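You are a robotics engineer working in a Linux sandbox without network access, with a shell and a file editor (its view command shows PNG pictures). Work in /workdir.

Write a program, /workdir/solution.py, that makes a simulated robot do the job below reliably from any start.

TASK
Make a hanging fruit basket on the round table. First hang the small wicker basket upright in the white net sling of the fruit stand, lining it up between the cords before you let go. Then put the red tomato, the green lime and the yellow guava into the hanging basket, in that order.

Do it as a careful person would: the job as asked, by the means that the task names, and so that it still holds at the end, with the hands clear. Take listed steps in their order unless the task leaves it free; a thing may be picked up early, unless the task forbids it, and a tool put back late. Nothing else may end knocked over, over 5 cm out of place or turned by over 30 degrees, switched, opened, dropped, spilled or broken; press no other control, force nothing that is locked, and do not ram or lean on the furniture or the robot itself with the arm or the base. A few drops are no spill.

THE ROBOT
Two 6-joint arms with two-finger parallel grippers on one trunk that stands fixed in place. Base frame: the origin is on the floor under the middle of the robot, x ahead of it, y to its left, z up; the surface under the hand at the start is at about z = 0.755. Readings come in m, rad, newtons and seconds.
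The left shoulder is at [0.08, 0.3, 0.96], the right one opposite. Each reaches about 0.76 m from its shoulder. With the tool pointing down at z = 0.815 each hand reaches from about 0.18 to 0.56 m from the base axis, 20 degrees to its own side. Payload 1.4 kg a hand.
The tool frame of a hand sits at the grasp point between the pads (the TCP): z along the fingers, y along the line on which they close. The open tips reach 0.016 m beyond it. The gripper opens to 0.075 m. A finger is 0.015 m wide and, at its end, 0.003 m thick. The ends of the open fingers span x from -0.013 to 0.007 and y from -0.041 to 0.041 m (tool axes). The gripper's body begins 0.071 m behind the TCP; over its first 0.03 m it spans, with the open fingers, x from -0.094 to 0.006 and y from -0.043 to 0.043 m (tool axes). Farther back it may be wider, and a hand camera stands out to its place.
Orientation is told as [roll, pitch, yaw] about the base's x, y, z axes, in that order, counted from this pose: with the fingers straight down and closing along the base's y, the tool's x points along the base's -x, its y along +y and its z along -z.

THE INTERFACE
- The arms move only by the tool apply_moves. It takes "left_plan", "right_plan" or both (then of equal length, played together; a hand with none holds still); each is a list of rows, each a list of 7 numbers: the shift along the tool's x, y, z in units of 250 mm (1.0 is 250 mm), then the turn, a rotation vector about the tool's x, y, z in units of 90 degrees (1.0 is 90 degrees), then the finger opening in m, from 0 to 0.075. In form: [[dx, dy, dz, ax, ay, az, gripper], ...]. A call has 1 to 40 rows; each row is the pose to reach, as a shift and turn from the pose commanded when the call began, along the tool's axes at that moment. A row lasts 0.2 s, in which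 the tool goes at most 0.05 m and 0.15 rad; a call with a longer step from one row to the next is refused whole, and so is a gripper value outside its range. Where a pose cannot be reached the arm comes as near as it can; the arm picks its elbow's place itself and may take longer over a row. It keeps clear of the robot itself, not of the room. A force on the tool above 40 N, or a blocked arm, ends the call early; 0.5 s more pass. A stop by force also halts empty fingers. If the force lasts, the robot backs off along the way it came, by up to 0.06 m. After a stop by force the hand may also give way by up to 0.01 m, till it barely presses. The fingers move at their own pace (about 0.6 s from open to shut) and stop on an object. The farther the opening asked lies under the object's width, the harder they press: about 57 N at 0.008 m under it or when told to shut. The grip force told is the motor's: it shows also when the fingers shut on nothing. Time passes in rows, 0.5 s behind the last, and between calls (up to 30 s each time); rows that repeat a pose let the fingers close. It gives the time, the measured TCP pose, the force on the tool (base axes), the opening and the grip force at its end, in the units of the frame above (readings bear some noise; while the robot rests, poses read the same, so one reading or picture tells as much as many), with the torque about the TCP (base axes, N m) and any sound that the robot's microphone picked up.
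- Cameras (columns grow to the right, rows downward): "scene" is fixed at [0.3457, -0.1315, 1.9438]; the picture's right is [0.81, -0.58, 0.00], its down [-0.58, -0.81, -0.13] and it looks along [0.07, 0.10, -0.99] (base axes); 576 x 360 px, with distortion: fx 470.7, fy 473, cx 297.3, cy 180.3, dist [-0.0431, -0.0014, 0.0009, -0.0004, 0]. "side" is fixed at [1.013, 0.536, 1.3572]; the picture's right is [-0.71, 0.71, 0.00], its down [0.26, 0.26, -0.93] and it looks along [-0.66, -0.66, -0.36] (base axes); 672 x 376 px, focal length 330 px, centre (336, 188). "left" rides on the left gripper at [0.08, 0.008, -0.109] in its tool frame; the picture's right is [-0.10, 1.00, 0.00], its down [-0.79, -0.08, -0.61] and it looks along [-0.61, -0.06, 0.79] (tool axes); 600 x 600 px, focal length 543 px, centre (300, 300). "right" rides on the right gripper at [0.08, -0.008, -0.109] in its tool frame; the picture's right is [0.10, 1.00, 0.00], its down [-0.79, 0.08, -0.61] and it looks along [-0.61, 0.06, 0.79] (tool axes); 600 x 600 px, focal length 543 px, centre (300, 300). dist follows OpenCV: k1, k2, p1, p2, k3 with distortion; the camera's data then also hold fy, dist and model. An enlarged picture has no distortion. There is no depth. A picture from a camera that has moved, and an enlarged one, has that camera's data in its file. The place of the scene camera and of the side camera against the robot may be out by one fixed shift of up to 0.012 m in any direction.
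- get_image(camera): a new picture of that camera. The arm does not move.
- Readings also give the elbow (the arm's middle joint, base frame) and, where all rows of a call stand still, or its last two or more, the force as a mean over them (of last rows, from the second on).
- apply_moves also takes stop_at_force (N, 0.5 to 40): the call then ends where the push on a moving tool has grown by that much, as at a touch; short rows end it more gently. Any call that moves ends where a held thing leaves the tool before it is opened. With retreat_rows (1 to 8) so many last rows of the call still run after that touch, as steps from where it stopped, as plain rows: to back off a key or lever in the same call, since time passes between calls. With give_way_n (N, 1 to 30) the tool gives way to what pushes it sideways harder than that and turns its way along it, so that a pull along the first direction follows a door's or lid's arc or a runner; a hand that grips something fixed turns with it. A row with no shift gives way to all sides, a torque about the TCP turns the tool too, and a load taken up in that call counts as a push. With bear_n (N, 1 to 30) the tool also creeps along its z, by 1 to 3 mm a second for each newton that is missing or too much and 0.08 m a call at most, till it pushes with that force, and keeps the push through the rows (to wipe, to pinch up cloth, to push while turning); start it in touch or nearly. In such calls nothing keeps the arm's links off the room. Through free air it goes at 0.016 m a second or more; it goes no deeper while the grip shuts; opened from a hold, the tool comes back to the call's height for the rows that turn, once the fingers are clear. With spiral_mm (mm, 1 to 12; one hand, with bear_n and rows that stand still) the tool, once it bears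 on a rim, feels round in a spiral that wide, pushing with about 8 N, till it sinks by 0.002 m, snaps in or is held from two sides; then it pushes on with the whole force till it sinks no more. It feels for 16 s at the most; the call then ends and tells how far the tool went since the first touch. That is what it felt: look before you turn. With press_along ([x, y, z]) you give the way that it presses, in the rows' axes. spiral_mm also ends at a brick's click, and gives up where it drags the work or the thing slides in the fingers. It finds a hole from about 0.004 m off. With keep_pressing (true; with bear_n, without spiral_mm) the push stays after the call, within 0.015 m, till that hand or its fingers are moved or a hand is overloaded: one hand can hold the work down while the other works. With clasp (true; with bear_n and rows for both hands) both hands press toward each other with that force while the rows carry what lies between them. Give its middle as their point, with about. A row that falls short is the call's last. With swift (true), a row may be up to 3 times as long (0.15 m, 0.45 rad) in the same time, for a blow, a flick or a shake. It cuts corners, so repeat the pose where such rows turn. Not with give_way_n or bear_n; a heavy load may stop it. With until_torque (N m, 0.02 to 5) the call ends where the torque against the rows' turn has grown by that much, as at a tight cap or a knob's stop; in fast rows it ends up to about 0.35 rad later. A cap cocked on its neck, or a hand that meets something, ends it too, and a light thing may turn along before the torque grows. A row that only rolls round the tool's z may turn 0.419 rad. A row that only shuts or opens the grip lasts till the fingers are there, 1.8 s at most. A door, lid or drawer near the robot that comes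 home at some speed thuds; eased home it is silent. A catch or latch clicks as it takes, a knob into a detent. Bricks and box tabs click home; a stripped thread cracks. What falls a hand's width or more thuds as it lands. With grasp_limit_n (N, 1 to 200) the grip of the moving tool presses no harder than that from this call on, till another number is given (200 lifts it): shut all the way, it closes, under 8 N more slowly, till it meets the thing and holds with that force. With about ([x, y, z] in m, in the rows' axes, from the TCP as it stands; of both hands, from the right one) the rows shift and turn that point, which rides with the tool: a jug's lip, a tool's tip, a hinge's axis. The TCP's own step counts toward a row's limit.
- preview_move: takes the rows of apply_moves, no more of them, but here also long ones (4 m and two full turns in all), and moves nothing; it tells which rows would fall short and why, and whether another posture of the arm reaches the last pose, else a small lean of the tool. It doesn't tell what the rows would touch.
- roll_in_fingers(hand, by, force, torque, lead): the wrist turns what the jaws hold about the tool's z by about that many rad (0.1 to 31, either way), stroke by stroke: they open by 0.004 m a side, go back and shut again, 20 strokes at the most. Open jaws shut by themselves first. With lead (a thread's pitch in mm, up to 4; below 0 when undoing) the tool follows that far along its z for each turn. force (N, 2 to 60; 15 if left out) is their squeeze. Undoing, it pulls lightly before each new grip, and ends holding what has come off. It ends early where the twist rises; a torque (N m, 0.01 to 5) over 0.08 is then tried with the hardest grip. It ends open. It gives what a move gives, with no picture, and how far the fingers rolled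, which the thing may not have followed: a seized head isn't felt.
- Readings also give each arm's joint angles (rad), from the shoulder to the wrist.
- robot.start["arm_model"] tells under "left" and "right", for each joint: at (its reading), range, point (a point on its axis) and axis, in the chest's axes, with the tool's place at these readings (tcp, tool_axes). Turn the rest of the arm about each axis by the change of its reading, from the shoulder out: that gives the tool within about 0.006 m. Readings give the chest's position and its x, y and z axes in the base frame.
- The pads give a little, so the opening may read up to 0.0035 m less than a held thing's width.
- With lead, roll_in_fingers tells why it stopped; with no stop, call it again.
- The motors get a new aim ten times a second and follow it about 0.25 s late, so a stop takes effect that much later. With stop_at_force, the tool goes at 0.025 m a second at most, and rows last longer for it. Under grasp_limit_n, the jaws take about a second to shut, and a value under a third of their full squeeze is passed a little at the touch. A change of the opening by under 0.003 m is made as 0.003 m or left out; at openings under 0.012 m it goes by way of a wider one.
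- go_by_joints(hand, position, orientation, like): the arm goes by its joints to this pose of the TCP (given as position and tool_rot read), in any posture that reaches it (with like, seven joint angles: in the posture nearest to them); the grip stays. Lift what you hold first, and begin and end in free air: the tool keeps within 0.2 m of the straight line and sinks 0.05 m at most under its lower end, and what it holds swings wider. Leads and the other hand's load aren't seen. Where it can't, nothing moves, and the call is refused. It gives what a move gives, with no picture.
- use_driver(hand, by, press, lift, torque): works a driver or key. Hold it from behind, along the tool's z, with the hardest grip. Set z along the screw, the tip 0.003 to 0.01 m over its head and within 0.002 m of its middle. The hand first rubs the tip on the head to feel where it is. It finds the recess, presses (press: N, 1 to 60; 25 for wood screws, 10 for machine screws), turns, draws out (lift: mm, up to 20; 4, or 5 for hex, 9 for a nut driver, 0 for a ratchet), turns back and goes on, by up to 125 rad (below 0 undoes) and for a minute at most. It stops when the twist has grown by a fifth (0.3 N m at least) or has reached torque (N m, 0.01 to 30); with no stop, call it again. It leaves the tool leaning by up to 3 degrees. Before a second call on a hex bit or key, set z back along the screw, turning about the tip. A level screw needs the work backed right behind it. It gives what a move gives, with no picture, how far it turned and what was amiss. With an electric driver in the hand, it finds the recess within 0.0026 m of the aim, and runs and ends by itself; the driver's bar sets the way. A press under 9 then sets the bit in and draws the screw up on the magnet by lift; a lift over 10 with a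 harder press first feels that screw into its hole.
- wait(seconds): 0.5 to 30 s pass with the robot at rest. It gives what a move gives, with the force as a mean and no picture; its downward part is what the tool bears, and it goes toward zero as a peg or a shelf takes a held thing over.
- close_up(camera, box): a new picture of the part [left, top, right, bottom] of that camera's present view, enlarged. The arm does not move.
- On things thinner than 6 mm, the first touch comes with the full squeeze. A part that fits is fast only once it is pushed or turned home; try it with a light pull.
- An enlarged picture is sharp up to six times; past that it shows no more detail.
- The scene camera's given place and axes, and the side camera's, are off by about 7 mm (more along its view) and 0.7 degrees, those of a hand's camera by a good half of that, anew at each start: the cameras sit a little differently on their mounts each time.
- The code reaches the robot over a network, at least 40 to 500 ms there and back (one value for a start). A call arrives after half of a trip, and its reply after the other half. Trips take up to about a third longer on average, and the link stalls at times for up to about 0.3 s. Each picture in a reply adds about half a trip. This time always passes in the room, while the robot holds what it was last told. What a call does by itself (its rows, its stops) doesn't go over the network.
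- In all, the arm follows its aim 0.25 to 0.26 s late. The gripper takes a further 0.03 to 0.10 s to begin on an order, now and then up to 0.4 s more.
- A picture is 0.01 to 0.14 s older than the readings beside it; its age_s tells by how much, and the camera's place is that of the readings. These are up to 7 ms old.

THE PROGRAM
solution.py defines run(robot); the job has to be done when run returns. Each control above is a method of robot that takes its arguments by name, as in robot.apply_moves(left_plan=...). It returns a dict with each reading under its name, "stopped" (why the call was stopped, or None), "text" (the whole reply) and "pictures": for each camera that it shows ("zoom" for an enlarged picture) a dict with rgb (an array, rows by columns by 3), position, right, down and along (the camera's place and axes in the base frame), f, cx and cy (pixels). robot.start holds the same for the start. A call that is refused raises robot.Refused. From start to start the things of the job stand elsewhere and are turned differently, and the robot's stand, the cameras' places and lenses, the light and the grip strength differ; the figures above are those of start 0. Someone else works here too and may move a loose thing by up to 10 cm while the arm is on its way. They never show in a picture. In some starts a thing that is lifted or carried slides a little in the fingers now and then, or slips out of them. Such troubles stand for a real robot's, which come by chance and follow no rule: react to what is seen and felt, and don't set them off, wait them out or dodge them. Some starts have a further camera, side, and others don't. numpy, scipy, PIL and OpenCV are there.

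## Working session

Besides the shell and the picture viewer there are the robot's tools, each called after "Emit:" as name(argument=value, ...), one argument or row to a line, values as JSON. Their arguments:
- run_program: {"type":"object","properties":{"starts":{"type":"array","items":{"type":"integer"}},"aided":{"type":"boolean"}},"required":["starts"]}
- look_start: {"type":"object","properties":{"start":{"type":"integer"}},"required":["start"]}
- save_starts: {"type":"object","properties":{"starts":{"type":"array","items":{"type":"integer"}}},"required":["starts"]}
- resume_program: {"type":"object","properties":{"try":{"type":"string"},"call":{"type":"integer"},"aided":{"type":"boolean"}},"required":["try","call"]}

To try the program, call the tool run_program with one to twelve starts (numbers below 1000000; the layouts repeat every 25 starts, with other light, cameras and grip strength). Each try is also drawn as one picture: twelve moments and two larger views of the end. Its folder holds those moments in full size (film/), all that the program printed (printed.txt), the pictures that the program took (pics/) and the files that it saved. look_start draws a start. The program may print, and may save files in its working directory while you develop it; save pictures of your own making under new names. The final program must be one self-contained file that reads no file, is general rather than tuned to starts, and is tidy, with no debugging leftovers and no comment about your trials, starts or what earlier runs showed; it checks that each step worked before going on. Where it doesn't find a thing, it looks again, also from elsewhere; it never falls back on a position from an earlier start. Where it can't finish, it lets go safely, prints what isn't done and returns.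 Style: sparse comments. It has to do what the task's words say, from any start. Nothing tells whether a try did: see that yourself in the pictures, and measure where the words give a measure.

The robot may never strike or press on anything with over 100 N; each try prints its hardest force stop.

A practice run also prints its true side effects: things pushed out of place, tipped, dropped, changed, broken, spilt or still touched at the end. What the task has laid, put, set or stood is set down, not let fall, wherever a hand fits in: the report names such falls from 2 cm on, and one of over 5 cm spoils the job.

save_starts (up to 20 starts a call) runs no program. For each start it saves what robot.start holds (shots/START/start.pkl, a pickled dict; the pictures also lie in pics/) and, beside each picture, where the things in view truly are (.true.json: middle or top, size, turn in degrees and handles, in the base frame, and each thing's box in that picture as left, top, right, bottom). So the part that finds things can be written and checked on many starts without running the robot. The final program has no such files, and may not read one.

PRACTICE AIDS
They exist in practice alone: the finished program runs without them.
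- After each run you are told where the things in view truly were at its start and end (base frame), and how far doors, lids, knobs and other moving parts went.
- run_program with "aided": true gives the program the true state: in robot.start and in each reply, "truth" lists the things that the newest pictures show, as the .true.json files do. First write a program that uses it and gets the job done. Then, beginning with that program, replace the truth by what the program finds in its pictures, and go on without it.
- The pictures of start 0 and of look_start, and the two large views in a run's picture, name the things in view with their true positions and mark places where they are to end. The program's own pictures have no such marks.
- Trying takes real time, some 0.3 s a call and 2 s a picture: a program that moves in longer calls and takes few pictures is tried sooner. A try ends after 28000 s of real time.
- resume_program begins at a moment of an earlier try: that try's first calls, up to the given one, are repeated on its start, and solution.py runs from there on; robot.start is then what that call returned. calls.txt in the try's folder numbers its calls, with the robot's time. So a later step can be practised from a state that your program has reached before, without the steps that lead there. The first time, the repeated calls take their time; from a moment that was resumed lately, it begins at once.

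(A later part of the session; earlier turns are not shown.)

```bash
cd /workdir && cat src/p3_find.py src/p4_arms.py
```

```text
# ---------------------------------------------------------------- finding things

# Lowest and highest hue in degrees, and lowest saturation.
COLOURS = {"tomato": (3, 21, 0.6), "lime": (62, 115, 0.42), "guava": (42, 68, 0.5), "basket": (24, 52, 0.4)}
BRIGHT = 0.25


def colour_map(view, name, bright=0.1):
    hue, saturation, value = cv2.split(view.hsv)
    low, high, vivid = COLOURS[name]
    within = np.min([(hue - low) / 4, (high - hue) / 4, (saturation - vivid) / 0.1, 2 * (value / bright - 1)], 0)
    return np.clip(within + 0.5, 0, 1) * view.free


def pale_map(view):
    _, saturation, value = cv2.split(view.hsv)
    return np.clip((0.33 - saturation) / 0.15, 0, 1) * (value > 0.25) * view.free


def best_apart(poses, score, count, least):
    """The best poses, none of which lies close to a better one."""
    poses, chosen = poses[np.argsort(-score)[:2000]], []
    while len(poses) and len(chosen) < count:
        chosen.append(poses[0])
        poses = poses[np.abs(poses - poses[0]).max((1, 2)) > least]
    return chosen


def mean_over(view, image, poses, points):
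    return np.concatenate([view.sample(image, view.project(apply(chunk, points))[0]).mean(1)
                           for chunk in np.array_split(poses, len(poses) // 8000 + 1)])


def stand_guesses(view):
    """Places on the table where pale cords and poles stand over a pale round base."""
    x, y = grid(np.arange(0.35, 0.8, 0.006), np.arange(-0.36, 0.3, 0.006))
    places, pale = frame(p=np.c_[x, y, np.full(len(x), STAND_Z)]), pale_map(view)
    base = np.vstack([ring(r, BASE_HEIGHT, n) for r, n in ((0.035, 5), (0.07, 12))])
    score = mean_over(view, pale, places, base) - mean_over(view, pale, places, ring(0.12, 0, 12))
    places = places[np.argsort(-score)[:700]]
    poses = (places[:, None] @ upright(np.zeros(3), rad(np.arange(0, 360, 4)))).reshape(-1, 4, 4)
    pixel = view.f / norm(view.eye - apply(places[0], SEAT))
    points, directions, radii = (part[::2] for part in stand_outline(view.eye))
    maps, score = view.edges(0.002 * pixel), []
    for chunk in np.array_split(poses, 20):
        pixels = view.project(apply(chunk, points))[0]
        across = unit(view.project(apply(chunk, points + 1e-3 * directions))[0] - pixels)[..., ::-1] * [-1, 1]
        facing = np.round(np.arctan2(across[..., 1], across[..., 0]) * 8 / np.pi).astype(int) % 8
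        sides = [np.clip(pixels + sign * pixel * radii[:, None] * across + 0.5, 0, view.size - 1).astype(int) for sign in (1, -1)]
        edge = sum(maps[facing, at[..., 1], at[..., 0]] for at in sides)
        score.append(edge.mean(1) + 0.2 * view.sample(pale, pixels).mean(1))
    return best_apart(poses, np.concatenate(score), 4, 0.1)


def basket_guesses(view):
    x, y = grid(np.arange(0.2, 0.8, 0.005), np.arange(-0.35, 0.48, 0.005))
    poses = upright(np.c_[x, y, np.full(len(x), TABLE_Z)], 0 * x)
    wicker = colour_map(view, "basket")
    inside = np.vstack([ring(r, RIM_Z, n) for r, n in ((0.025, 6), (0.05, 12), (0.074, 24))])
    score = mean_over(view, wicker, poses, inside) - mean_over(view, wicker, poses, ring(0.1, RIM_Z, 24))
    return best_apart(poses[score > 0.25], score[score > 0.25], 3, 0.04)


def closed_path(gain, stiffness):
    """For each row a column, along the smooth closed path that gains most."""
    rows, columns = gain.shape
    bend = stiffness * np.subtract.outer(np.arange(columns), np.arange(columns)) ** 2
    total, came_from = np.zeros(columns), []
    for row in np.tile(gain, (3, 1)):
        came_from.append((total - bend).argmax(1))
        total = (total - bend).max(1) + row
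    path = [total.argmax()]
    for step in came_from[:0:-1]:
        path.append(step[path[-1]])
    return np.array(path[::-1][rows:2 * rows])


def fruit_edge(view, name, place):
    """Rays along the edge of the smooth patch round the place, and how clear each is."""
    length, width = FRUIT[name]
    middle, depth = view.project(place)
    radii = np.exp(np.arange(-1.3, np.log(1.45 * length / width), 0.02))
    spokes = ring(width / 2 * view.f / depth, 0, 64)[:, None, :2]
    pixels = middle + spokes * radii[:, None]
    outer, inner = (np.log(view.sample(view.rgb, pixels + sign * 0.035 * spokes + sign * 0.7 * unit(spokes)) + 15) for sign in (1, -1))
    step = outer - inner
    contrast = norm(step - 0.6 * step.mean(2, keepdims=True), axis=2)
    shown = view.shows(pixels + 0.06 * spokes)
    edge = shown * contrast ** 2 / (contrast ** 2 + 0.16 ** 2)
    flesh = shown * (view.sample(colour_map(view, name), pixels) - 0.35)
    crossed = np.cumsum(edge ** 2 * (radii > 0.55) * radii, 1) * 0.1
    gain = np.where(shown, edge + np.minimum(contrast, 0.6), 1.1) + np.cumsum(flesh * radii, 1) * 0.08 - crossed
    path = closed_path(gain, 0.03)
    at = np.arange(64), path
    within = shown & (np.arange(len(radii)) < path[:, None] - 6)
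    coloured = (view.sample(colour_map(view, name, BRIGHT), pixels) * within).sum() / max(within.sum(), 1)
    return view.ray(pixels[at][shown[at]]), np.clip(4 * coloured - 1.6, 0, 1) * np.clip(2.5 * edge[at][shown[at]], 0, 1)


def fit_fruit(view, name, place, sure, axes):
    length, width = FRUIT[name]
    rays, clear = fruit_edge(view, name, place)
    if len(rays) < 16:
        return frame(axes, place), 0.0
    slack = 0.0013 + 0.5 * norm(place - view.eye) / view.f

    def misses(state):
        yaw, taper, size = state[3:]
        axis = axes @ [np.cos(yaw), np.sin(yaw), 0]
        squeeze = np.eye(3) - (1 - width / length) * np.outer(axis, axis)
        ways, middle = unit(rays @ squeeze), squeeze @ (state[:3] - view.eye)
        nearest = ways * (ways @ middle)[:, None] - middle
        along = unit(nearest) @ axis
        return (norm(nearest, axis=1) - width / 2 * (size + taper * along * (1 - along ** 2))) / slack

    def errors(state):
        miss = misses(state)
        return np.r_[0.7 * np.sign(miss) * np.sqrt(np.log1p(miss ** 2)), (state[:4] - [*place, 0]) / sure,
                     state[4] / (length / width - 0.9), (state[5] - 1) / 0.025]

    state = min((least_squares(errors, [*place, yaw, 0, 1], x_scale=[0.01, 0.01, 0.01, 1, 1, 0.3], max_nfev=40)
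                 for yaw in (0, 1, 2)), key=lambda result: result.cost).x
    pose = frame(axes @ turn(state[3] * UP), state[:3])
    ways = unit(view.project(view.eye + rays)[0] - view.project(state[:3])[0])
    fitting = clear * (np.abs(misses(state)) < 1.5)
    all_round = 1 - norm(fitting @ ways) / max(fitting.sum(), 1)
    return pose, fitting.sum() / max(len(rays), 32) * min(1, 1.4 * all_round)


def find_fruit(view, name, places, sure=(0.05, 0.05, 0.004, 99), axes=np.eye(3)):
    """Pose of the fruit (x along its length) near one of the places, and the share of its edge that fits."""
    length, width = FRUIT[name]
    colour, poses = colour_map(view, name, BRIGHT), frame(p=places)
    core, flesh, around = (ring(r, 0, 16) @ view.pose[:3, :3].T for r in (0.15 * width, 0.38 * width, 0.68 * length))
    score = mean_over(view, colour, poses, np.vstack([core, flesh])) - 0.6 * mean_over(view, colour, poses, around)
    found = [(frame(axes, places[0]), 0.0)]
    for seed in best_apart(poses[score > 0.25], score[score > 0.25], 3, 0.03):
        pose, quality = fit_fruit(view, name, seed[:3, 3], sure, axes)
        found.append(fit_fruit(view, name, places[norm(places - pose[:3, 3], axis=1).argmin()], sure, axes))
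        if found[-1][1] > 0.8:
            break
    return max(found, key=lambda result: result[1])


def table_places(name):
    x, y = grid(np.arange(0.15, 0.85, 0.005), np.arange(-0.42, 0.45, 0.005))
    return np.c_[x, y, np.full(len(x), TABLE_Z + FRUIT[name][1] / 2)]


# ---------------------------------------------------------------- the arms

UPPER_ARM, FOREARM, WRIST_LINK = 0.264, 0.2522, 0.074
TRUNK_EDGE = np.array([0.14, 0.85])
JOINT_LOW = np.array([-2.58, -1.53, 0.035, -1.535, 0.035, -2.06])
JOINT_HIGH = np.array([3.02, 2.06, 3.05, 1.535, 3.1, 2.06])
HELD_WIDTH = {"basket": (0.003, 0.018), **{name: (0.6 * width, 0.6 * length + 0.4 * width + 0.006)
                                           for name, (length, width) in FRUIT.items()}}


def arm_plane(side, tool):
    """The arm's mount, its wrist, and the level direction from one to the other."""
    mount, wrist = np.array([0.06, 0.3 * SIDES[side], 0.96]), apply(tool, [-0.0435, 0, -0.1666])
    return mount, wrist, unit((wrist - mount) * [1, 1, 0])


def posture(side, tool):
    """For tool poses: joint angles, the margin of reach, and balls (x, y, z, radius) round the links."""
    sign = SIDES[side]
    x, y, z = np.moveaxis(tool[..., :3, :3], -1, 0)
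    mount, wrist, out = arm_plane(side, tool)

    def in_plane(angle):
        return np.sin(angle)[..., None] * out + np.cos(angle)[..., None] * UP

    lean = np.arctan2((z * out).sum(-1), z[..., 2]) % (2 * np.pi)
    shoulder, fore_end = mount + 0.02 * out, wrist - WRIST_LINK * in_plane(lean)
    span = fore_end - shoulder
    reach = norm(span, axis=-1)
    bend = np.arccos(np.clip((reach ** 2 - UPPER_ARM ** 2 - FOREARM ** 2) / (2 * UPPER_ARM * FOREARM), -1, 1))
    lift = (np.arctan2((span * out).sum(-1), span[..., 2])
            - np.arctan2(FOREARM * np.sin(bend), UPPER_ARM + FOREARM * np.cos(bend)))
    swivel = in_plane(lean - np.pi / 2)
    joints = np.stack([-sign * np.arctan2(out[..., 1], out[..., 0]), lift, bend + 0.24, lean - lift - bend - 0.24,
                       np.pi / 2 + sign * np.arcsin(np.clip((z * np.cross(UP, out)).sum(-1), -1, 1)),
                       -sign * np.arctan2((y * swivel).sum(-1), -(x * swivel).sum(-1))], -1)
    margin = np.minimum(UPPER_ARM + FOREARM - reach, 0.1 * np.minimum(joints - JOINT_LOW, JOINT_HIGH - joints).min(-1))
    elbow = shoulder + UPPER_ARM * in_plane(lift)
    links = [(elbow, 0.085), (fore_end, 0.05), (wrist, 0.045), (wrist + 0.06 * swivel, 0.045)]
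    links += [(elbow + share * (fore_end - elbow), 0.085 - 0.04 * share) for share in (0.35, 0.7)]
    return joints, margin, np.stack([balls(centre, radius) for centre, radius in links], -2)


def balls(centres, radius):
    centres = np.asarray(centres, float)
    return np.concatenate([centres, np.full(centres.shape[:-1] + (1,), radius)], -1)


def placed(T, shape):
    centres = apply(T, shape[:, :3])
    return np.concatenate([centres, np.broadcast_to(shape[:, 3:], centres.shape[:-1] + (1,))], -1)


def gripper_balls(opening):
    corners = np.vstack([finger(opening, sign, (0, 0.2, 0.4, 0.6, 0.8, 1)) for sign in (1, -1)]).reshape(-1, 4, 3)
    return np.vstack([balls(corners.reshape(-1, 3), 0.001), balls((corners[:, 1] + corners[:, 3]) / 2, 0.001),
                      balls(list(itertools.product((-0.074, -0.044, -0.014), (-0.025, 0.025), [-0.08])), 0.027),
                      balls([[-0.0435, 0, -0.125]], 0.033), balls([[0.09, 0, -0.127]], 0.02),
                      balls([[0.015, 0, -0.13], [0.05, 0, -0.13]], 0.015)])


class Arm:
    """One arm. Poses are the room's; the readings differ by an offset, and by a twist that swings with the arm."""

    def __init__(self, robot, side):
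        self.robot, self.side = robot, side
        self.twist, self.offset, self.known = np.eye(3), np.zeros(3), False
        self.read(robot.start)
        self.command, self.grip = self.reading, OPEN
        self.mount = inv(self.reading) @ View(robot.start["pictures"][side]).pose
        self.load = None  # the held thing's name and its pose in the hand
        self.way_out = None  # the last pose in free air, while the hand is close to something

    def read(self, reply):
        self.reading = frame(Rotation.from_euler("xyz", reply[self.side + "_tool_rot"]).as_matrix() @ DOWNWARD,
                             reply[self.side + "_position"])
        self.opening = reply[self.side + "_opening"]

    def swing(self, reading):
        out = arm_plane(self.side, reading)[2]
        return np.stack(np.broadcast_arrays(out, np.cross(UP, out), UP), -1)

    @property
    def pose(self):
        swing = self.swing(self.reading)
        return frame(swing @ self.twist @ swing.T @ self.reading[:3, :3], self.reading[:3, 3] + self.offset)

    def as_read(self, poses):
        read = shifted(poses, -self.offset)
        for _ in range(2):
            swing = self.swing(read)
            read = frame(swing @ self.twist.T @ np.swapaxes(swing, -1, -2) @ poses[..., :3, :3], read[..., :3, 3])
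        return read

    def correct(self, by):
        """Takes note that the hand truly stands elsewhere, by this much."""
        pose, swing = by @ self.pose, self.swing(self.reading)
        self.twist = swing.T @ pose[:3, :3] @ self.reading[:3, :3].T @ swing
        self.offset, self.known = pose[:3, 3] - self.reading[:3, 3], True

    def doubt(self, pivot):
        return doubt(pivot, *((0.005, 0.02) if self.known else ([0.016, 0.016, 0.007], 0.05)), self.pose[:3, 3])

    def body(self, poses, opening):
        """Joint angles, the margin that reach and trunk leave, and the balls of gripper and links."""
        poses_read, gripper = self.as_read(poses), gripper_balls(opening)
        joints, margin, links = posture(self.side, poses_read)
        own = placed(poses_read, gripper)
        trunk = norm(np.maximum(own[..., [0, 2]] - TRUNK_EDGE, 0), axis=-1) - own[..., 3] - 0.018
        return (joints, np.minimum(margin, trunk.min(-1)),
                np.concatenate([placed(poses, gripper), links + np.r_[self.offset, 0]], -2))

    def holds(self, name):
        return HELD_WIDTH[name][0] < self.opening < HELD_WIDTH[name][1]

    def send(self, commands, **options):
        for start in range(0, len(commands), 40):
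            steps = inv(self.command) @ commands[start:start + 40]
            rows = np.c_[steps[:, :3, 3] / 0.25, turn_of(steps[:, :3, :3]) / (np.pi / 2), np.full(len(steps), self.grip)]
            reply = self.robot.apply_moves(**{self.side + "_plan": rows.tolist()}, **options)
            self.command = self.command @ steps[-1]
            self.read(reply)
            if reply["stopped"] or apart(self.command, self.reading)[0] > 0.035:
                self.command = self.reading
                raise Setback(f"the {self.side} arm was stopped: {reply['stopped'] or 'it fell short'}")
            if self.load and not self.holds(self.load[0]):
                raise Setback(f"the {self.load[0]} slipped from the fingers")

    def follow(self, poses, step):
        stops = [self.command, *(self.as_read(pose) for pose in poses)]
        self.send(np.concatenate([line(a, b, step, 4 * step) for a, b in itertools.pairwise(stops)]))

    def nudge(self, pose, step=0.015):
        """A short straight move that allows for how far the soft joints now rest from their command."""
        lag = np.clip((self.command - self.reading)[:3, 3], [-0.008, -0.008, -0.005], [0.008, 0.008, 0.016])
        sag = np.clip(turn_of(self.command[:3, :3] @ self.reading[:3, :3].T), -0.08, 0.08)
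        self.follow([frame(turn(sag) @ pose[:3, :3], pose[:3, 3] + lag)], step)

    def settle(self, pose, within=0.002, tries=3):
        for _ in range(tries):
            distance, angle = apart(pose, self.pose)
            if distance > within or angle > 10 * within:
                self.nudge(pose)

    def close(self, force):
        self.grip = 0.0
        for _ in range(4):
            before = self.opening
            self.send(np.array([self.command] * 3), grasp_limit_n=force)
            if abs(self.opening - before) < 0.001:
                break

    def open(self, opening):
        self.grip, self.load = min(opening, OPEN), None
        self.send(np.array([self.command] * 2))

    def leave(self):
        way_out, self.way_out = self.way_out, None
        if way_out is not None:
            self.nudge(way_out, 0.012)

    def look(self, *_):
        view = View(self.robot.get_image(camera=self.side)["pictures"][self.side])
        self.reading = view.pose @ inv(self.mount)
        view.pose = self.pose @ self.mount
        view.cover_gripper(self.pose, self.opening)
        return view

    def aimed_at(self, target, axes, distance, dip):
        """Poses with these tool axes whose camera has the target that far off, dip above the picture's middle."""
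        eye = self.mount[:3, 3] + np.multiply.outer(distance, self.mount[:3, :3] @ unit(np.array([0, -dip, 1])))
        return frame(axes, target - np.einsum("...ij,...j->...i", axes, eye))


class Camera:
    """A fixed camera, with the correction that brings it into line with the room."""

    def __init__(self, robot, name):
        self.robot, self.name = robot, name
        self.whole, self.fix, self.known = View(robot.start["pictures"][name]), np.eye(4), False

    def correct(self, by):
        self.fix, self.known = by @ self.fix, True

    def doubt(self, pivot):
        return doubt(pivot, *((0.002, 0.002) if self.known else (0.014, 0.012)), self.whole.eye)

    def look(self, middle, radius):
        pixel, depth = self.whole.project(apply(inv(self.fix), middle))
        half = np.clip(radius * self.whole.f / depth, 30, self.whole.size[1] / 2) * self.whole.size / self.whole.size[1]
        pixel = np.clip(pixel, half, self.whole.size - half)
        reply = self.robot.close_up(camera=self.name, box=np.round(np.r_[pixel - half, pixel + half]).astype(int).tolist())
        view = View(reply["pictures"]["zoom"])
        view.pose = self.fix @ view.pose
        return view
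```

```bash
cd /workdir && cat src/p5_room.py src/p6_see.py
```

```text
# ---------------------------------------------------------------- keeping clear

def basket_balls(around, levels, radius):
    return balls(np.vstack([ring(r, z, around) for r, z in
                            np.linspace((FOOT_R - 0.005, 0.003), (RIM_R - 0.001, RIM_Z), levels)]), radius)


def fruit_balls(name):
    length, width = FRUIT[name]
    return balls(np.outer([-1, 0, 1], [(length - width) / 2, 0, 0]), width / 2)


def stand_balls():
    points, directions, radii = STAND_BARS
    bars = [np.c_[points + along * directions, radii] for along in (-0.006, 0, 0.006)]
    return np.vstack(bars + [balls(ring(r, 0.008, n), 0.01) for r, n in ((0.04, 12), (0.077, 40))])


SHAPES = {"stand": stand_balls(), "basket": basket_balls(72, 10, RIM_TUBE), **{name: fruit_balls(name) for name in FRUIT}}
LOADS = {**SHAPES, "basket": basket_balls(18, 3, 0.007)}
HEADROOM = 1.42


def gap(body, obstacle):
    """For each pose of a body, its least distance from the obstacle; both are made of balls."""
    distance, index = cKDTree(obstacle[:, :3]).query(body[..., :3], distance_upper_bound=0.25)
    return (np.minimum(distance, 0.25) - np.append(obstacle[:, 3], 0)[index] - body[..., 3]).min(-1)


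def best(scores, least, what):
    if np.max(scores, initial=-np.inf) < least:
        raise Setback(f"no room to {what}")
    return int(np.argmax(scores))


def loaded(body, poses, load):
    return np.concatenate([body, placed(poses @ load[1], LOADS[load[0]])], -2) if load else body


class Room:
    """Where the things and the arms are, and the ways between them."""

    def __init__(self, arms):
        self.arms, self.things = arms, {}

    def other(self, arm):
        return next(other for other in self.arms if other is not arm)

    def gaps(self, arm, poses, opening, load=None):
        """For tool poses: joint angles, the margin of reach, and the least distance from each thing."""
        joints, margin, body = arm.body(poses, opening)
        body, other = loaded(body, poses, load), self.other(arm)
        found = {name: gap(body, placed(pose, SHAPES[name])) for name, pose in self.things.items()}
        found["arm"] = gap(body, loaded(other.body(other.pose, OPEN)[2], other.pose, other.load)) - 0.03
        found["table"] = (body[..., 2] - body[..., 3]).min(-1) - TABLE_Z
        found["lamp"] = HEADROOM - np.where(body[..., 0] > 0.35, body[..., 2] + body[..., 3], 0).max(-1)
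        return joints, margin, found

    def clearance(self, arm, poses, opening, load=None, **allowed):
        """The least gap, with so much added to those that may be narrow; far below zero where out of reach."""
        reachable = arm.body(poses, opening)[1] > 0.003
        result = np.full(len(poses), -1.0)
        if reachable.any():
            _, margin, gaps = self.gaps(arm, poses[reachable], opening, load)
            result[reachable] = np.min([0.015 + margin] + [value + allowed.get(name, 0) for name, value in gaps.items()], 0)
        return result

    def route(self, arm, goal):
        """Stops on a way to the goal that keeps wide of everything, as far as its two ends allow."""
        def judge(vias):
            stops = [arm.pose, *vias, goal]
            path = np.concatenate([[arm.pose]] + [line(a, b, 0.02, 0.1) for a, b in itertools.pairwise(stops)])
            joints, margin, gaps = self.gaps(arm, path, max(arm.grip, arm.opening), arm.load)
            gaps["table"] = 0.01 + 0.3 * gaps["table"]
            gaps["reach"] = 0.02 + 2 * margin
            room = np.array(list(gaps.values()))
            steps = np.arange(len(path))
            wanted = np.minimum(room[:, :1] + 0.004 * steps, room[:, -1:] + 0.004 * steps[::-1]).clip(None, 0.04)
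            strides = np.abs(np.diff(joints, axis=0)).max(1)
            cost = strides.sum() + 0.02 * len(path) + 3000 * (np.maximum(wanted - room, 0) ** 2).sum()
            safe = (room > np.minimum(room[:, [0, -1]].min(1, keepdims=True) - 0.004, 0.015)).all() and strides.max() < 0.6
            return cost + 50 * (not safe), safe, (room > wanted - 0.006).all()

        random = np.random.default_rng(0)
        vias, (cost, safe, wide) = [], judge([])
        thirds = line(arm.pose, goal, 1e-3, 1e-2)
        thirds = thirds[[len(thirds) // 3, 2 * len(thirds) // 3]]
        for attempt in range(600):
            if safe and (wide or attempt > 150):
                return vias + [goal]
            fresh = not vias or attempt % 3 == 0 and (attempt < 60 or not safe)
            size = random.uniform(0.02, 0.12) if fresh else random.uniform(0.005, 0.04)
            common = random.standard_normal(6) + [0, 0, 0.7 * fresh, 0, 0, 0]
            trial = [nudged(via, (common + 0.6 * random.standard_normal(6)) * size * [1, 1, 1, 2, 2, 2], via[:3, 3])
                     for via in (thirds if fresh else vias)]
            verdict = judge(trial)
            if verdict[0] < cost:
                vias, (cost, safe, wide) = trial, verdict
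        raise Setback(f"no clear way for the {arm.side} arm")

    def travel(self, arm, goal):
        arm.follow(self.route(arm, goal), 0.022 if arm.load else 0.032)

    def park(self, arm):
        home = frame(aim(0.0, rad(35)), [0.36, 0.37 * SIDES[arm.side], 1.02])
        if apart(home, arm.pose)[0] > 0.04:
            self.travel(arm, home)

    def face(self, arm, target, distance, heading=None, pitch=0.2, dip=0.3):
        """Takes the hand's camera to where it has the target in the free part of its picture."""
        if heading is None:
            heading = np.arctan2(target[1] - 0.3 * SIDES[arm.side], target[0] - 0.06)
        swings, pitches, far = grid(rad(np.arange(-70, 71, 10)), rad(np.arange(10, 66, 5)), [0.88, 1, 1.12, 1.25])
        poses = arm.aimed_at(target, aim(heading + swings, pitches), far * distance, dip)
        room = self.clearance(arm, poses, max(arm.grip, arm.opening), arm.load, table=-0.02).clip(None, 0.035)
        score = room - 0.01 * np.abs(swings) - 0.008 * np.abs(pitches - pitch) - 0.02 * np.abs(far - 1)
        pose = poses[best(score, 0, "look")]
        if max(apart(pose, arm.pose) / np.array([0.025, 0.15])) > 1:
            self.travel(arm, pose)


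# ---------------------------------------------------------------- keeping track of the things

STAND_MIDDLE, BASKET_MIDDLE = np.array([0.085, 0, 0.22]), np.array([0, 0, 0.035])
CLEAR_FIT, GOOD_FIT, CLEAR_FRUIT = 0.14, 0.22, 0.72


def levelled(pose, z):
    return upright([*pose[:2, 3], z], yaw_of(pose))


class Survey(Room):
    def __init__(self, robot):
        super().__init__([Arm(robot, side) for side in SIDES])
        self.cameras = [Camera(robot, name) for name in ("scene", "side") if name in robot.start["pictures"]]

    @property
    def seat(self):
        return self.things["stand"] @ frame(p=SEAT)

    def aloft(self, name):
        return name in self.things and self.things[name][2, 3] > self.seat[2, 3] - 0.05

    def views(self, middle, radius):
        """Pictures of a part of the room: from the fixed cameras, again with the arms away, then from the hands."""
        for camera in self.cameras:
            yield camera, camera.look(middle, radius)
        idle = [arm for arm in self.arms if not arm.load]
        for arm in idle:
            self.park(arm)
        for camera in self.cameras:
            yield camera, camera.look(middle, radius)
        for arm in idle:
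            for target in (middle, middle + [-0.05, 0.15 * SIDES[arm.side], 0]):
                with contextlib.suppress(Setback):
                    self.face(arm, target, 0.3 + 0.5 * radius)
                    yield arm, arm.look()
            self.park(arm)

    def locate_stand(self):
        known = self.things.get("stand")
        middle, radius = (np.array([0.55, -0.05, 0.93]), 0.33) if known is None else (apply(known, STAND_MIDDLE), 0.24)
        for camera, view in self.views(middle, radius):
            fits = []
            for guess in stand_guesses(view)[:2] + ([] if known is None else [known]):
                pivot = apply(guess, STAND_MIDDLE)
                spread = camera.doubt(pivot) + doubt(pivot, [0.006, 0.006, 0], [0, 0, 0.04])
                fits.append(fit([view], stand_outline, guess, pivot, spread))
            seen, quality = max(fits, key=lambda result: result[1])
            if quality > CLEAR_FIT:
                self.things["stand"] = levelled(seen, STAND_Z)
                if not camera.known:
                    camera.correct(self.things["stand"] @ inv(seen))
                return
        raise Setback("the stand is not to be seen")

    def align(self, camera, view=None):
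        """Corrects a camera's or a hand's place by the stand in its picture; tells whether that showed."""
        stand = self.things["stand"]
        pivot = apply(stand, STAND_MIDDLE)
        view = view or camera.look(pivot, 0.19)
        for wide in (1, 4):
            seen, quality = fit([view], stand_outline, stand, pivot, wide * camera.doubt(pivot) + doubt(pivot, 0.002, 0.005))
            if quality > CLEAR_FIT:
                camera.correct(stand @ inv(seen))
                view.pose = stand @ inv(seen) @ view.pose
                return True
        return False

    def watch(self, arm):
        """Points the hand's camera across the sling and corrects the hand's place by what it shows."""
        for distance in (0.4, 0.36, 0.46):
            across = (yaw_of(self.things["stand"])) % np.pi - np.pi / 2
            self.face(arm, apply(self.seat, [-0.01, 0, 0.025]), distance, across if arm.side == "right" else None)
            if self.align(arm):
                return
            self.locate_stand()
        raise Setback(f"the {arm.side} hand does not see the stand")

    def sling_views(self, watchers):
        """Pictures of the sling from all sides; they also tell whether the stand has shifted."""
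        stand = self.things["stand"]
        pivot = apply(stand, STAND_MIDDLE)
        views = [camera.look(pivot, 0.19) for camera in self.cameras + watchers if camera.known]
        seen, quality = fit(views, stand_outline, stand, pivot, doubt(pivot, [0.003, 0.003, 3e-4], [1e-3, 1e-3, 0.01]))
        if quality < CLEAR_FIT:
            self.locate_stand()
            raise Setback("the stand is not where it was")
        self.things["stand"] = levelled(seen, STAND_Z)
        return views

    def measure_basket(self, views, guess):
        """The basket's pose near the guess; None if it does not show there."""
        pivot, fits = apply(guess, BASKET_MIDDLE), []
        for shift, twist, samples in ((0.005, 0.05, 20000), (0.014, 0.16, 100000)):
            fits.append(fit(views, basket_outline, guess, pivot, doubt(pivot, shift, [twist, twist, 0.01]), samples))
            if fits[-1][1] > GOOD_FIT:
                break
        seen, quality = max(fits, key=lambda result: result[1])
        return seen if quality > CLEAR_FIT else None

    def locate_basket(self):
        self.things.pop("basket", None) if self.aloft("basket") else None
        for camera, view in self.views(np.array([0.5, 0.1, 0.8]), 0.33):
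            for guess in basket_guesses(view)[:2]:
                pivot = apply(guess, BASKET_MIDDLE)
                seen, quality = fit([view], basket_outline, guess, pivot, camera.doubt(pivot) + doubt(pivot, [0.007, 0.007, 0.002], 0.01))
                if quality > CLEAR_FIT:
                    self.things["basket"] = levelled(seen, TABLE_Z)
                    return
        raise Setback("the basket is not to be seen")

    def spot_fruit(self, view, names):
        """Takes note of those fruits that the picture shows on the table, and gives their names."""
        if "basket" in self.things:
            view.cover(apply(self.things["basket"], np.vstack([ring(RIM_R + RIM_TUBE, RIM_Z, 24), ring(FOOT_R, 0, 24)])), 2)
        found = []
        for name in names:
            pose, quality = find_fruit(view, name, table_places(name))
            if quality > CLEAR_FRUIT:
                self.things[name] = levelled(pose, TABLE_Z + FRUIT[name][1] / 2)
                found.append(name)
        return found

    def locate_fruit(self, name):
        for _, view in self.views(np.array([0.45, 0.0, 0.78]), 0.33):
            if self.spot_fruit(view, [name]):
                return
        raise Setback(f"the {name} is not to be seen")

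    def look_inside(self, names):
        """Takes note of those fruits that show in the hanging basket, and gives their names."""
        basket, found = self.things["basket"], []
        view = self.cameras[0].look(apply(basket, BASKET_MIDDLE), 0.11)
        for name in names:
            pose, quality = find_fruit(view, name, apply(basket, patch(0.055, 0.003, FLOOR_Z + FRUIT[name][1] / 2)))
            if quality > (0.5 if self.aloft(name) else CLEAR_FRUIT):
                self.things[name] = pose
                found.append(name)
        return found

    def regard_fruit(self, arm):
        """Sees how the fruit lies in the fingers. Gives the picture, with the fruit masked."""
        name, in_hand = arm.load
        view, expected = arm.look(), arm.pose @ in_hand
        places = expected[:3, 3] + np.outer(np.arange(-0.009, 0.022, 0.003), arm.pose[:3, 2])
        seen, quality = find_fruit(view, name, places, (0.003, 0.003, 0.003, 0.15), expected[:3, :3])
        if quality > 0.6:
            arm.load = name, inv(arm.pose) @ seen
        balls_seen = placed(arm.pose @ arm.load[1], SHAPES[name])
        view.cover(np.vstack([ball[:3] + ring(ball[3], 0, 16) @ view.pose[:3, :3].T for ball in balls_seen]), 8)
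        return view
```

```bash
cd /workdir && cat src/p7_job.py
```

```text
# ---------------------------------------------------------------- the job

STEPS = ["basket", *FRUIT]
RIM_BACK, FRUIT_BACK = frame(p=[-0.035, 0, -0.06]), frame(p=[0, 0, -0.07])
RIM_OPENING, PLAY, RIM_FORCE, FRUIT_FORCE = 0.05, 0.01, 40, 6
HOVER, TOUCH, OVER_RIM, OVER_MIDDLE = 0.055, 0.003, 0.075, 0.006


def rim_grip(slant):
    """The tool's pose in the basket's frame, with one finger on either side of the wall."""
    outward = np.array([np.cos(WALL_LEAN), 0, -np.sin(WALL_LEAN)])
    down = np.array([-np.sin(WALL_LEAN), 0, -np.cos(WALL_LEAN)])
    along = np.cos(slant) * down - np.sin(slant) * np.array([0, 1, 0])
    return frame(np.c_[np.cross(outward, along), outward, along], [RIM_R - 0.0015, 0, RIM_Z] + 0.018 * down)


def spins(step):
    return upright(np.zeros(3), rad(np.arange(0, 360, step)))


def bearing(pose):
    """Heading and pitch of a tool pose."""
    return np.arctan2(-pose[0, 1], pose[1, 1]), np.arccos(-pose[2, 2])


def change(arm, poses):
    """How far the hand would have to turn for each pose."""
    return norm(poses[:, :3, :3] - arm.pose[:3, :3], axis=(1, 2))


class Job(Survey):
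    def __init__(self, robot):
        super().__init__(robot)
        self.done, self.sources = [], {}
        self.last_arm, self.hangings = self.arms[1], 0

    @property
    def holder(self):
        return next((arm for arm in self.arms if arm.load), None)

    def grasp(self, arm, name, force):
        opening = arm.grip
        arm.close(force)
        if arm.opening > HELD_WIDTH[name][1]:  # the tips may rest on something
            arm.nudge(shifted(arm.pose, 0.005 * UP))
            arm.close(force)
        if not arm.holds(name):
            arm.open(opening)
            raise Setback(f"the fingers missed the {name}")
        if not self.aloft(name):
            self.sources[name] = self.things[name]
        arm.load = name, inv(arm.pose) @ self.things.pop(name)
        arm.way_out = shifted(arm.pose, HOVER * UP)
        arm.leave()

    def release(self, arm):
        name, in_hand = arm.load
        self.things[name] = arm.pose @ in_hand
        if name == "basket":
            arm.way_out = arm.pose @ RIM_BACK
        arm.open(0.04 if name == "basket" else arm.opening + PLAY)
        arm.leave()
        arm.grip = OPEN

    # ------------------------------------------------------------ the basket

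    def hanging_poses(self, arm, in_hand):
        """Tool poses that seat the basket, turned every way, and how good each is."""
        poses = self.seat @ spins(7.5) @ inv(in_hand)
        ways = poses, shifted(poses, HOVER * UP), poses @ RIM_BACK
        return poses, np.min([self.clearance(arm, way, RIM_OPENING, basket=1) for way in ways], 0)

    def plan_rim_grip(self):
        basket, options = self.things["basket"], []
        for arm, slant in itertools.product(self.arms, rad([42, 35, 49])):
            poses = basket @ spins(7.5) @ rim_grip(slant)
            room = np.min([self.clearance(arm, way, RIM_OPENING, basket=1, table=0.015)
                           for way in (poses, poses @ RIM_BACK, shifted(poses, HOVER * UP))], 0).clip(None, 0.035)
            roll = arm.body(poses, RIM_OPENING)[0][:, 5]
            score = (room + min(self.hanging_poses(arm, inv(rim_grip(slant)))[1].max(), 0.03)
                     - 0.004 * np.abs(roll) - 0.02 * abs(slant - rad(42)) + 0.005 * SIDES[arm.side])
            options.append((score.max(), arm, inv(basket) @ poses[score.argmax()]))
        return options[best([option[0] for option in options], 0.015, "take the basket")][1:]

    def regard_basket(self, arm, shift, twist):
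        basket = self.things["basket"]
        pivot = apply(basket, BASKET_MIDDLE)
        spread = doubt(pivot, shift, twist, arm.pose[:3, 3]) + doubt(pivot, 0.002, 0.01)
        seen, quality = fit([arm.look()], basket_outline, basket, pivot, spread)
        if quality < CLEAR_FIT:
            raise Setback("the basket is not where it was")
        self.things["basket"] = seen

    def take_basket(self):
        arm, grip = self.plan_rim_grip()
        if not arm.known:
            self.watch(arm)
            arm, grip = self.plan_rim_grip()
        self.park(self.other(arm)) if self.other(arm).known else None
        arm.grip, basket = RIM_OPENING, self.things["basket"]
        self.face(arm, apply(basket, BASKET_MIDDLE), 0.29, bearing(basket @ grip)[0], rad(30))
        self.regard_basket(arm, 0.007, 0.03)
        self.travel(arm, self.things["basket"] @ grip @ RIM_BACK)
        arm.settle(self.things["basket"] @ grip @ RIM_BACK, 0.004)
        self.regard_basket(arm, 0.003, 0.012)
        arm.way_out = arm.pose
        arm.settle(self.things["basket"] @ grip, 0.003)
        self.grasp(arm, "basket", RIM_FORCE)

    def held_offset(self, arm):
        """Measures the held basket at the sling; gives its offset from the seat, and its tilt."""
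        basket = self.measure_basket(self.sling_views([self.other(arm)]), arm.pose @ arm.load[1])
        if basket is None:
            raise Setback("the basket is not to be seen at the sling")
        arm.load = "basket", inv(arm.pose) @ basket
        return (basket - self.seat)[:3, 3], tilt_of(basket)

    def line_up(self, arm, height, within):
        """Brings the held basket upright and midway between the cords, that high over its seat."""
        for attempt in range(5):
            yaw = yaw_of(arm.pose @ arm.load[1])
            arm.settle(upright(self.seat[:3, 3] + height * UP, yaw) @ inv(arm.load[1]), 0.0015, 2)
            offset, tilt = self.held_offset(arm)
            if max(norm(offset[:2]) / within, tilt / rad(2.5)) < 1 + 0.4 * attempt:
                return offset
        raise Setback("the basket would not line up between the cords")

    def hang_basket(self, arm):
        self.watch(self.other(arm))
        for attempt in range(3):
            poses, room = self.hanging_poses(arm, arm.load[1])
            score = room - 0.002 * np.abs(arm.body(poses, 0)[0][:, 5]) - 0.01 * attempt * change(arm, poses)
            above = shifted(poses[best(score, -0.005, "hang the basket")], HOVER * UP)
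            self.travel(arm, above)
            arm.settle(above, 0.004)
            offset, tilt = self.held_offset(arm)
            if norm(offset[:2]) < 0.02 and tilt < rad(10):
                break
        arm.way_out = arm.pose
        self.line_up(arm, 0.032, 0.005)
        offset = self.line_up(arm, 0.015, 0.002)
        for attempt in range(3):
            arm.nudge(shifted(arm.pose, TOUCH * UP - offset * [attempt == 0, attempt == 0, 1]), 0.005)
            offset, tilt = self.held_offset(arm)
            if offset[2] < TOUCH + 0.003:
                break
        if norm(offset[:2]) > 0.007 or offset[2] > 0.012 or tilt > rad(8):
            raise Setback("the basket does not sit between the cords")
        self.release(arm)
        self.last_arm, self.hangings = self.other(arm), self.hangings + 1

    # ------------------------------------------------------------ the fruit

    def plan_fruit_grip(self, name, arms):
        fruit, options = self.things[name], []
        length, width = FRUIT[name]
        heading, pitch, lean = grid(rad(np.arange(-180, 180, 7.5)), rad([0, 10, 20, 30, 40]), rad([-10, 0, 10]))
        askew = np.abs(np.sin(heading - yaw_of(fruit))) * (length - width)
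        poses = frame(aim(heading, pitch, lean), fruit[:3, 3] + OVER_MIDDLE * UP)
        for arm, opening in itertools.product(arms, (OPEN, 0.066)):
            room = np.min([self.clearance(arm, way, opening, **{name: 1}, table=0.03)
                           for way in (poses, poses @ FRUIT_BACK)], 0).clip(None, 0.025)
            roll = arm.body(poses, opening)[0][:, 5]
            score = (room - 1.2 * askew - 0.04 * np.abs(lean) - 0.012 * np.abs(pitch - rad(22)) - 0.002 * np.abs(roll)
                     - 0.5 * (OPEN - opening) - 0.01 * change(arm, poses) * (len(arms) == 1)
                     + 0.1 * SIDES[arm.side] * np.clip(self.seat[1, 3] - 0.1, -0.2, 0.2))
            options.append((score.max(), arm, opening, poses[score.argmax()]))
        return options[best([option[0] for option in options], -0.04, f"take the {name}")][1:]

    def regard_lying(self, arm, name, reach):
        seen, quality = find_fruit(arm.look(), name, self.things[name][:3, 3] + patch(reach, 0.004))
        if quality < CLEAR_FRUIT:
            del self.things[name]
            raise Setback(f"the {name} is not where it was")
        self.things[name] = seen

    def take_fruit(self, name):
        arm, opening, grip = self.plan_fruit_grip(name, self.arms)
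        self.park(self.other(arm))
        if not arm.known:
            self.watch(arm)
        for _ in range(3):
            arm.grip = opening
            self.travel(arm, grip @ FRUIT_BACK)
            self.regard_lying(arm, name, 0.1)
            arm, opening, grip = self.plan_fruit_grip(name, [arm])
            if max(apart(grip @ FRUIT_BACK, arm.pose) / np.array([0.025, 0.3])) < 1:
                break
        else:
            raise Setback(f"the hand does not get over the {name}")
        arm.grip = opening
        arm.settle(grip @ frame(p=[0, 0, -0.05]), 0.003, 2)
        arm.way_out = arm.pose @ frame(p=[0, 0, -0.02])
        self.regard_lying(arm, name, 0.012)
        grip = frame(grip[:3, :3], self.things[name][:3, 3] + OVER_MIDDLE * UP)
        arm.nudge(grip @ frame(p=[0, 0, -0.012]))
        arm.settle(grip, 0.003, 2)
        self.grasp(arm, name, FRUIT_FORCE)

    def before_basket(self, poses):
        """Poses with the same axes from which the hand's camera has the whole rim in view."""
        ahead = unit(poses[..., :3, :3] @ [-0.08, 0, 0.109] * [1, 1, 0])
        return frame(poses[..., :3, :3], apply(self.things["basket"], RIM_Z * UP) + 0.055 * UP - 0.085 * ahead)

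    def rate_laying(self, arm, options):
        """Tool poses for options (heading, pitch, lean, x, y, drop), rated by room, depth and what they leave free."""
        (name, in_hand), basket = arm.load, self.things["basket"]
        radius, inside = FRUIT[name][1] / 2, list(filter(self.aloft, FRUIT))
        others = np.vstack([placed(inv(basket) @ self.things[each], SHAPES[each]) for each in inside] + [balls([[1, 0, 0]], 0)])
        axes = basket[:3, :3].T @ aim(*options.T[:3])
        poses = frame(axes, options[:, 3:] * [1, 1, 0] + (FLOOR_Z + radius) * UP - axes @ in_hand[:3, 3])
        fruit = placed(poses @ in_hand, SHAPES[name])
        beside, touch = norm(fruit[:, :, None, :2] - others[:, :2], axis=-1), radius + others[:, 3] - 0.001
        on_others = np.where(beside < touch, others[:, 2] + np.sqrt(np.maximum(touch ** 2 - beside ** 2, 0)), 0).max(-1)
        on_wall = FLOOR_Z + ((norm(fruit[..., :2], axis=-1) - FLOOR_R) * np.cos(WALL_LEAN) + radius + 0.003) / np.sin(WALL_LEAN)
        raised = (np.maximum(on_others, on_wall).clip(FLOOR_Z + radius) - fruit[..., 2]).max(1) + options[:, 5]
        poses = basket @ shifted(poses, np.outer(raised, UP))
        room = self.clearance(arm, poses, arm.opening + PLAY, basket=0.006, stand=-0.002, **{each: 0.014 for each in inside})
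        room = np.min([room, self.clearance(arm, self.before_basket(poses), arm.opening, arm.load) - 0.002,
                       0.014 + arm.body(shifted(poses, OVER_RIM * UP), OPEN)[1]], 0)
        score = room.clip(None, 0.019) + room.clip(None, 0.013) - 0.35 * raised
        spots, to_come = ring(0.03, 0, 16)[:, :2], len(FRUIT) - len(inside) - 1
        if to_come:
            free = np.minimum(norm(fruit[:, :, None, :2] - spots, axis=-1).min(1), norm(others[:, None, :2] - spots, axis=-1).min(0))
            spare = free if to_come == 1 else np.minimum(free, np.roll(free, 4, 1))
            score += 0.5 * (spare.max(1).clip(None, 0.05) - 0.05)
        return poses, score

    def plan_laying(self, arm, steady):
        random = np.random.default_rng(0)
        low, high = np.array([[-2, 0.4, -0.42, -0.036, -0.036, 0.005], [2, 1, 0.42, 0.036, 0.036, 0.01]])
        options = random.uniform(low, high, (8000, 6))
        for spread in (0.08, 0.04, 0.02, 0):
            poses, score = self.rate_laying(arm, options)
            score -= steady * change(arm, poses)
            kept = options[np.argsort(-score)[:40]]
            options = np.vstack([kept, np.repeat(kept, 30, 0) + spread * (high - low) * random.standard_normal((1200, 6))]).clip(low, high)
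        return poses[best(score, -0.005, f"lay the {arm.load[0]} in the basket")]

    def lay_fruit(self, arm):
        self.park(self.other(arm))
        self.travel(arm, self.before_basket(self.plan_laying(arm, 0)))
        basket = self.things["basket"]
        rim, view = apply(basket, RIM_Z * UP), self.regard_fruit(arm)
        seen, quality = fit([view], basket_outline, basket, rim, doubt(rim, 0.009, [0.03, 0.03, 0.01]), 80000)
        if quality < CLEAR_FIT:
            raise Setback("the basket is not to be seen in the sling")
        arm.correct(frame(p=rim - apply(seen, RIM_Z * UP)))
        for _ in range(3):
            goal, in_hand = self.plan_laying(arm, 0.006), arm.load[1]
            self.travel(arm, shifted(goal, OVER_RIM * UP))
            arm.settle(shifted(goal, OVER_RIM * UP), 0.003)
            self.regard_fruit(arm)
            if apart(in_hand, arm.load[1])[0] < 0.005:
                break
        arm.way_out = arm.pose
        arm.settle(shifted(goal, 0.025 * UP), 0.002, 2)
        arm.nudge(shifted(goal, 0.008 * UP), 0.008)
        arm.nudge(goal, 0.005)
        self.release(arm)
        self.last_arm = arm

    # ------------------------------------------------------------ the course of the work

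    def take_stock(self):
        """Sees how far the job has got; gives the name of the thing to take next, or None."""
        if "stand" not in self.things:
            self.locate_stand()
            self.spot_fruit(self.cameras[0].look(np.array([0.45, 0.0, 0.78]), 0.33), FRUIT)
        for camera in self.cameras:
            if not camera.known:
                self.align(camera)
        if "basket" in self.sources:
            self.park(self.other(self.last_arm))
            self.watch(self.last_arm)
            basket = self.measure_basket(self.sling_views([self.last_arm]), self.things["basket"] if self.aloft("basket") else self.seat)
            if basket is not None:
                self.things["basket"] = basket
                return self.stock_in_sling()
        self.done = []
        for name in filter(self.aloft, STEPS):
            del self.things[name]
        self.locate_basket()
        return "basket"

    def stock_in_sling(self):
        basket = self.things["basket"]
        shown = self.look_inside([name for name in FRUIT if name in self.sources])
        if len(shown) < len(FRUIT):
            self.spot_fruit(self.cameras[0].look(np.array([0.45, 0.0, 0.78]), 0.33), [name for name in FRUIT if name not in shown])
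        inside = [name for name in FRUIT if self.aloft(name)]
        askew = max(tilt_of(basket) / rad(9), abs(apply(inv(self.seat), basket[:3, 3])[1]) / 0.009)
        self.done = ["basket"] * bool(askew < 2) + inside
        if askew > 1 and not inside and self.hangings < 3:
            return "basket"
        name = next((name for name in FRUIT if name not in inside), None)
        if name and name not in self.things:
            self.locate_fruit(name)
        return name

    def advance(self):
        """Does the next open step; tells whether there was one."""
        if not self.holder:
            name = self.take_stock()
            if name is None:
                return False
            self.take_basket() if name == "basket" else self.take_fruit(name)
        arm = self.holder
        self.hang_basket(arm) if arm.load[0] == "basket" else self.lay_fruit(arm)
        return True

    def put_back(self, arm):
        """Sets the held thing down on the table: in front of the stand if there is room, else where it came from."""
        name, in_hand = arm.load
        source, middle = self.sources[name], apply(self.things["stand"], [0.26, 0.05, 0])
        places = np.vstack([source[:3, 3], [*middle[:2], source[2, 3]] + patch(0.06, 0.02)]) + 0.004 * UP
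        poses = (frame(p=places)[:, None] @ spins(15)).reshape(-1, 4, 4) @ inv(in_hand)
        room = np.minimum(*[self.clearance(arm, way, OPEN, arm.load, table=0.03) for way in (poses, shifted(poses, HOVER * UP))])
        score = room.clip(None, 0.02) - 0.05 * norm((poses[:, :3, 3] - middle)[:, :2], axis=1) - 0.003 * change(arm, poses)
        goal = poses[best(score, -0.03, f"put the {name} back")]
        self.travel(arm, shifted(goal, HOVER * UP))
        arm.way_out = arm.pose
        arm.settle(shifted(goal, 0.015 * UP))
        arm.nudge(goal, 0.005)
        self.release(arm)

    def recover(self, let_go):
        for arm in self.arms:
            if arm.load and not arm.holds(arm.load[0]):
                arm.load = None
            arm.leave()
            if arm.load and let_go:
                self.put_back(arm)
            elif not arm.load and arm.opening < OPEN - 0.005:
                arm.open(OPEN)


def run(robot):
    job, troubles, stuck = Job(robot), (Setback, robot.Refused), 0
    for _ in range(18):
        try:
            if not job.advance():
                break
            stuck = 0
        except troubles as trouble:
            print(f"Setback: {trouble}.")
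            stuck += 1
            if stuck > 6:
                break
            with contextlib.suppress(*troubles):
                job.recover(let_go=stuck % 3 == 0)
    for _ in range(3):
        with contextlib.suppress(*troubles):
            job.recover(let_go=True)
            for arm in job.arms:
                job.park(arm)
            break
    missing = [name for name in STEPS if name not in job.done]
    print(f"Not done: {', '.join(missing)}." if missing else "The basket hangs in the sling with all three fruit in it.")
```

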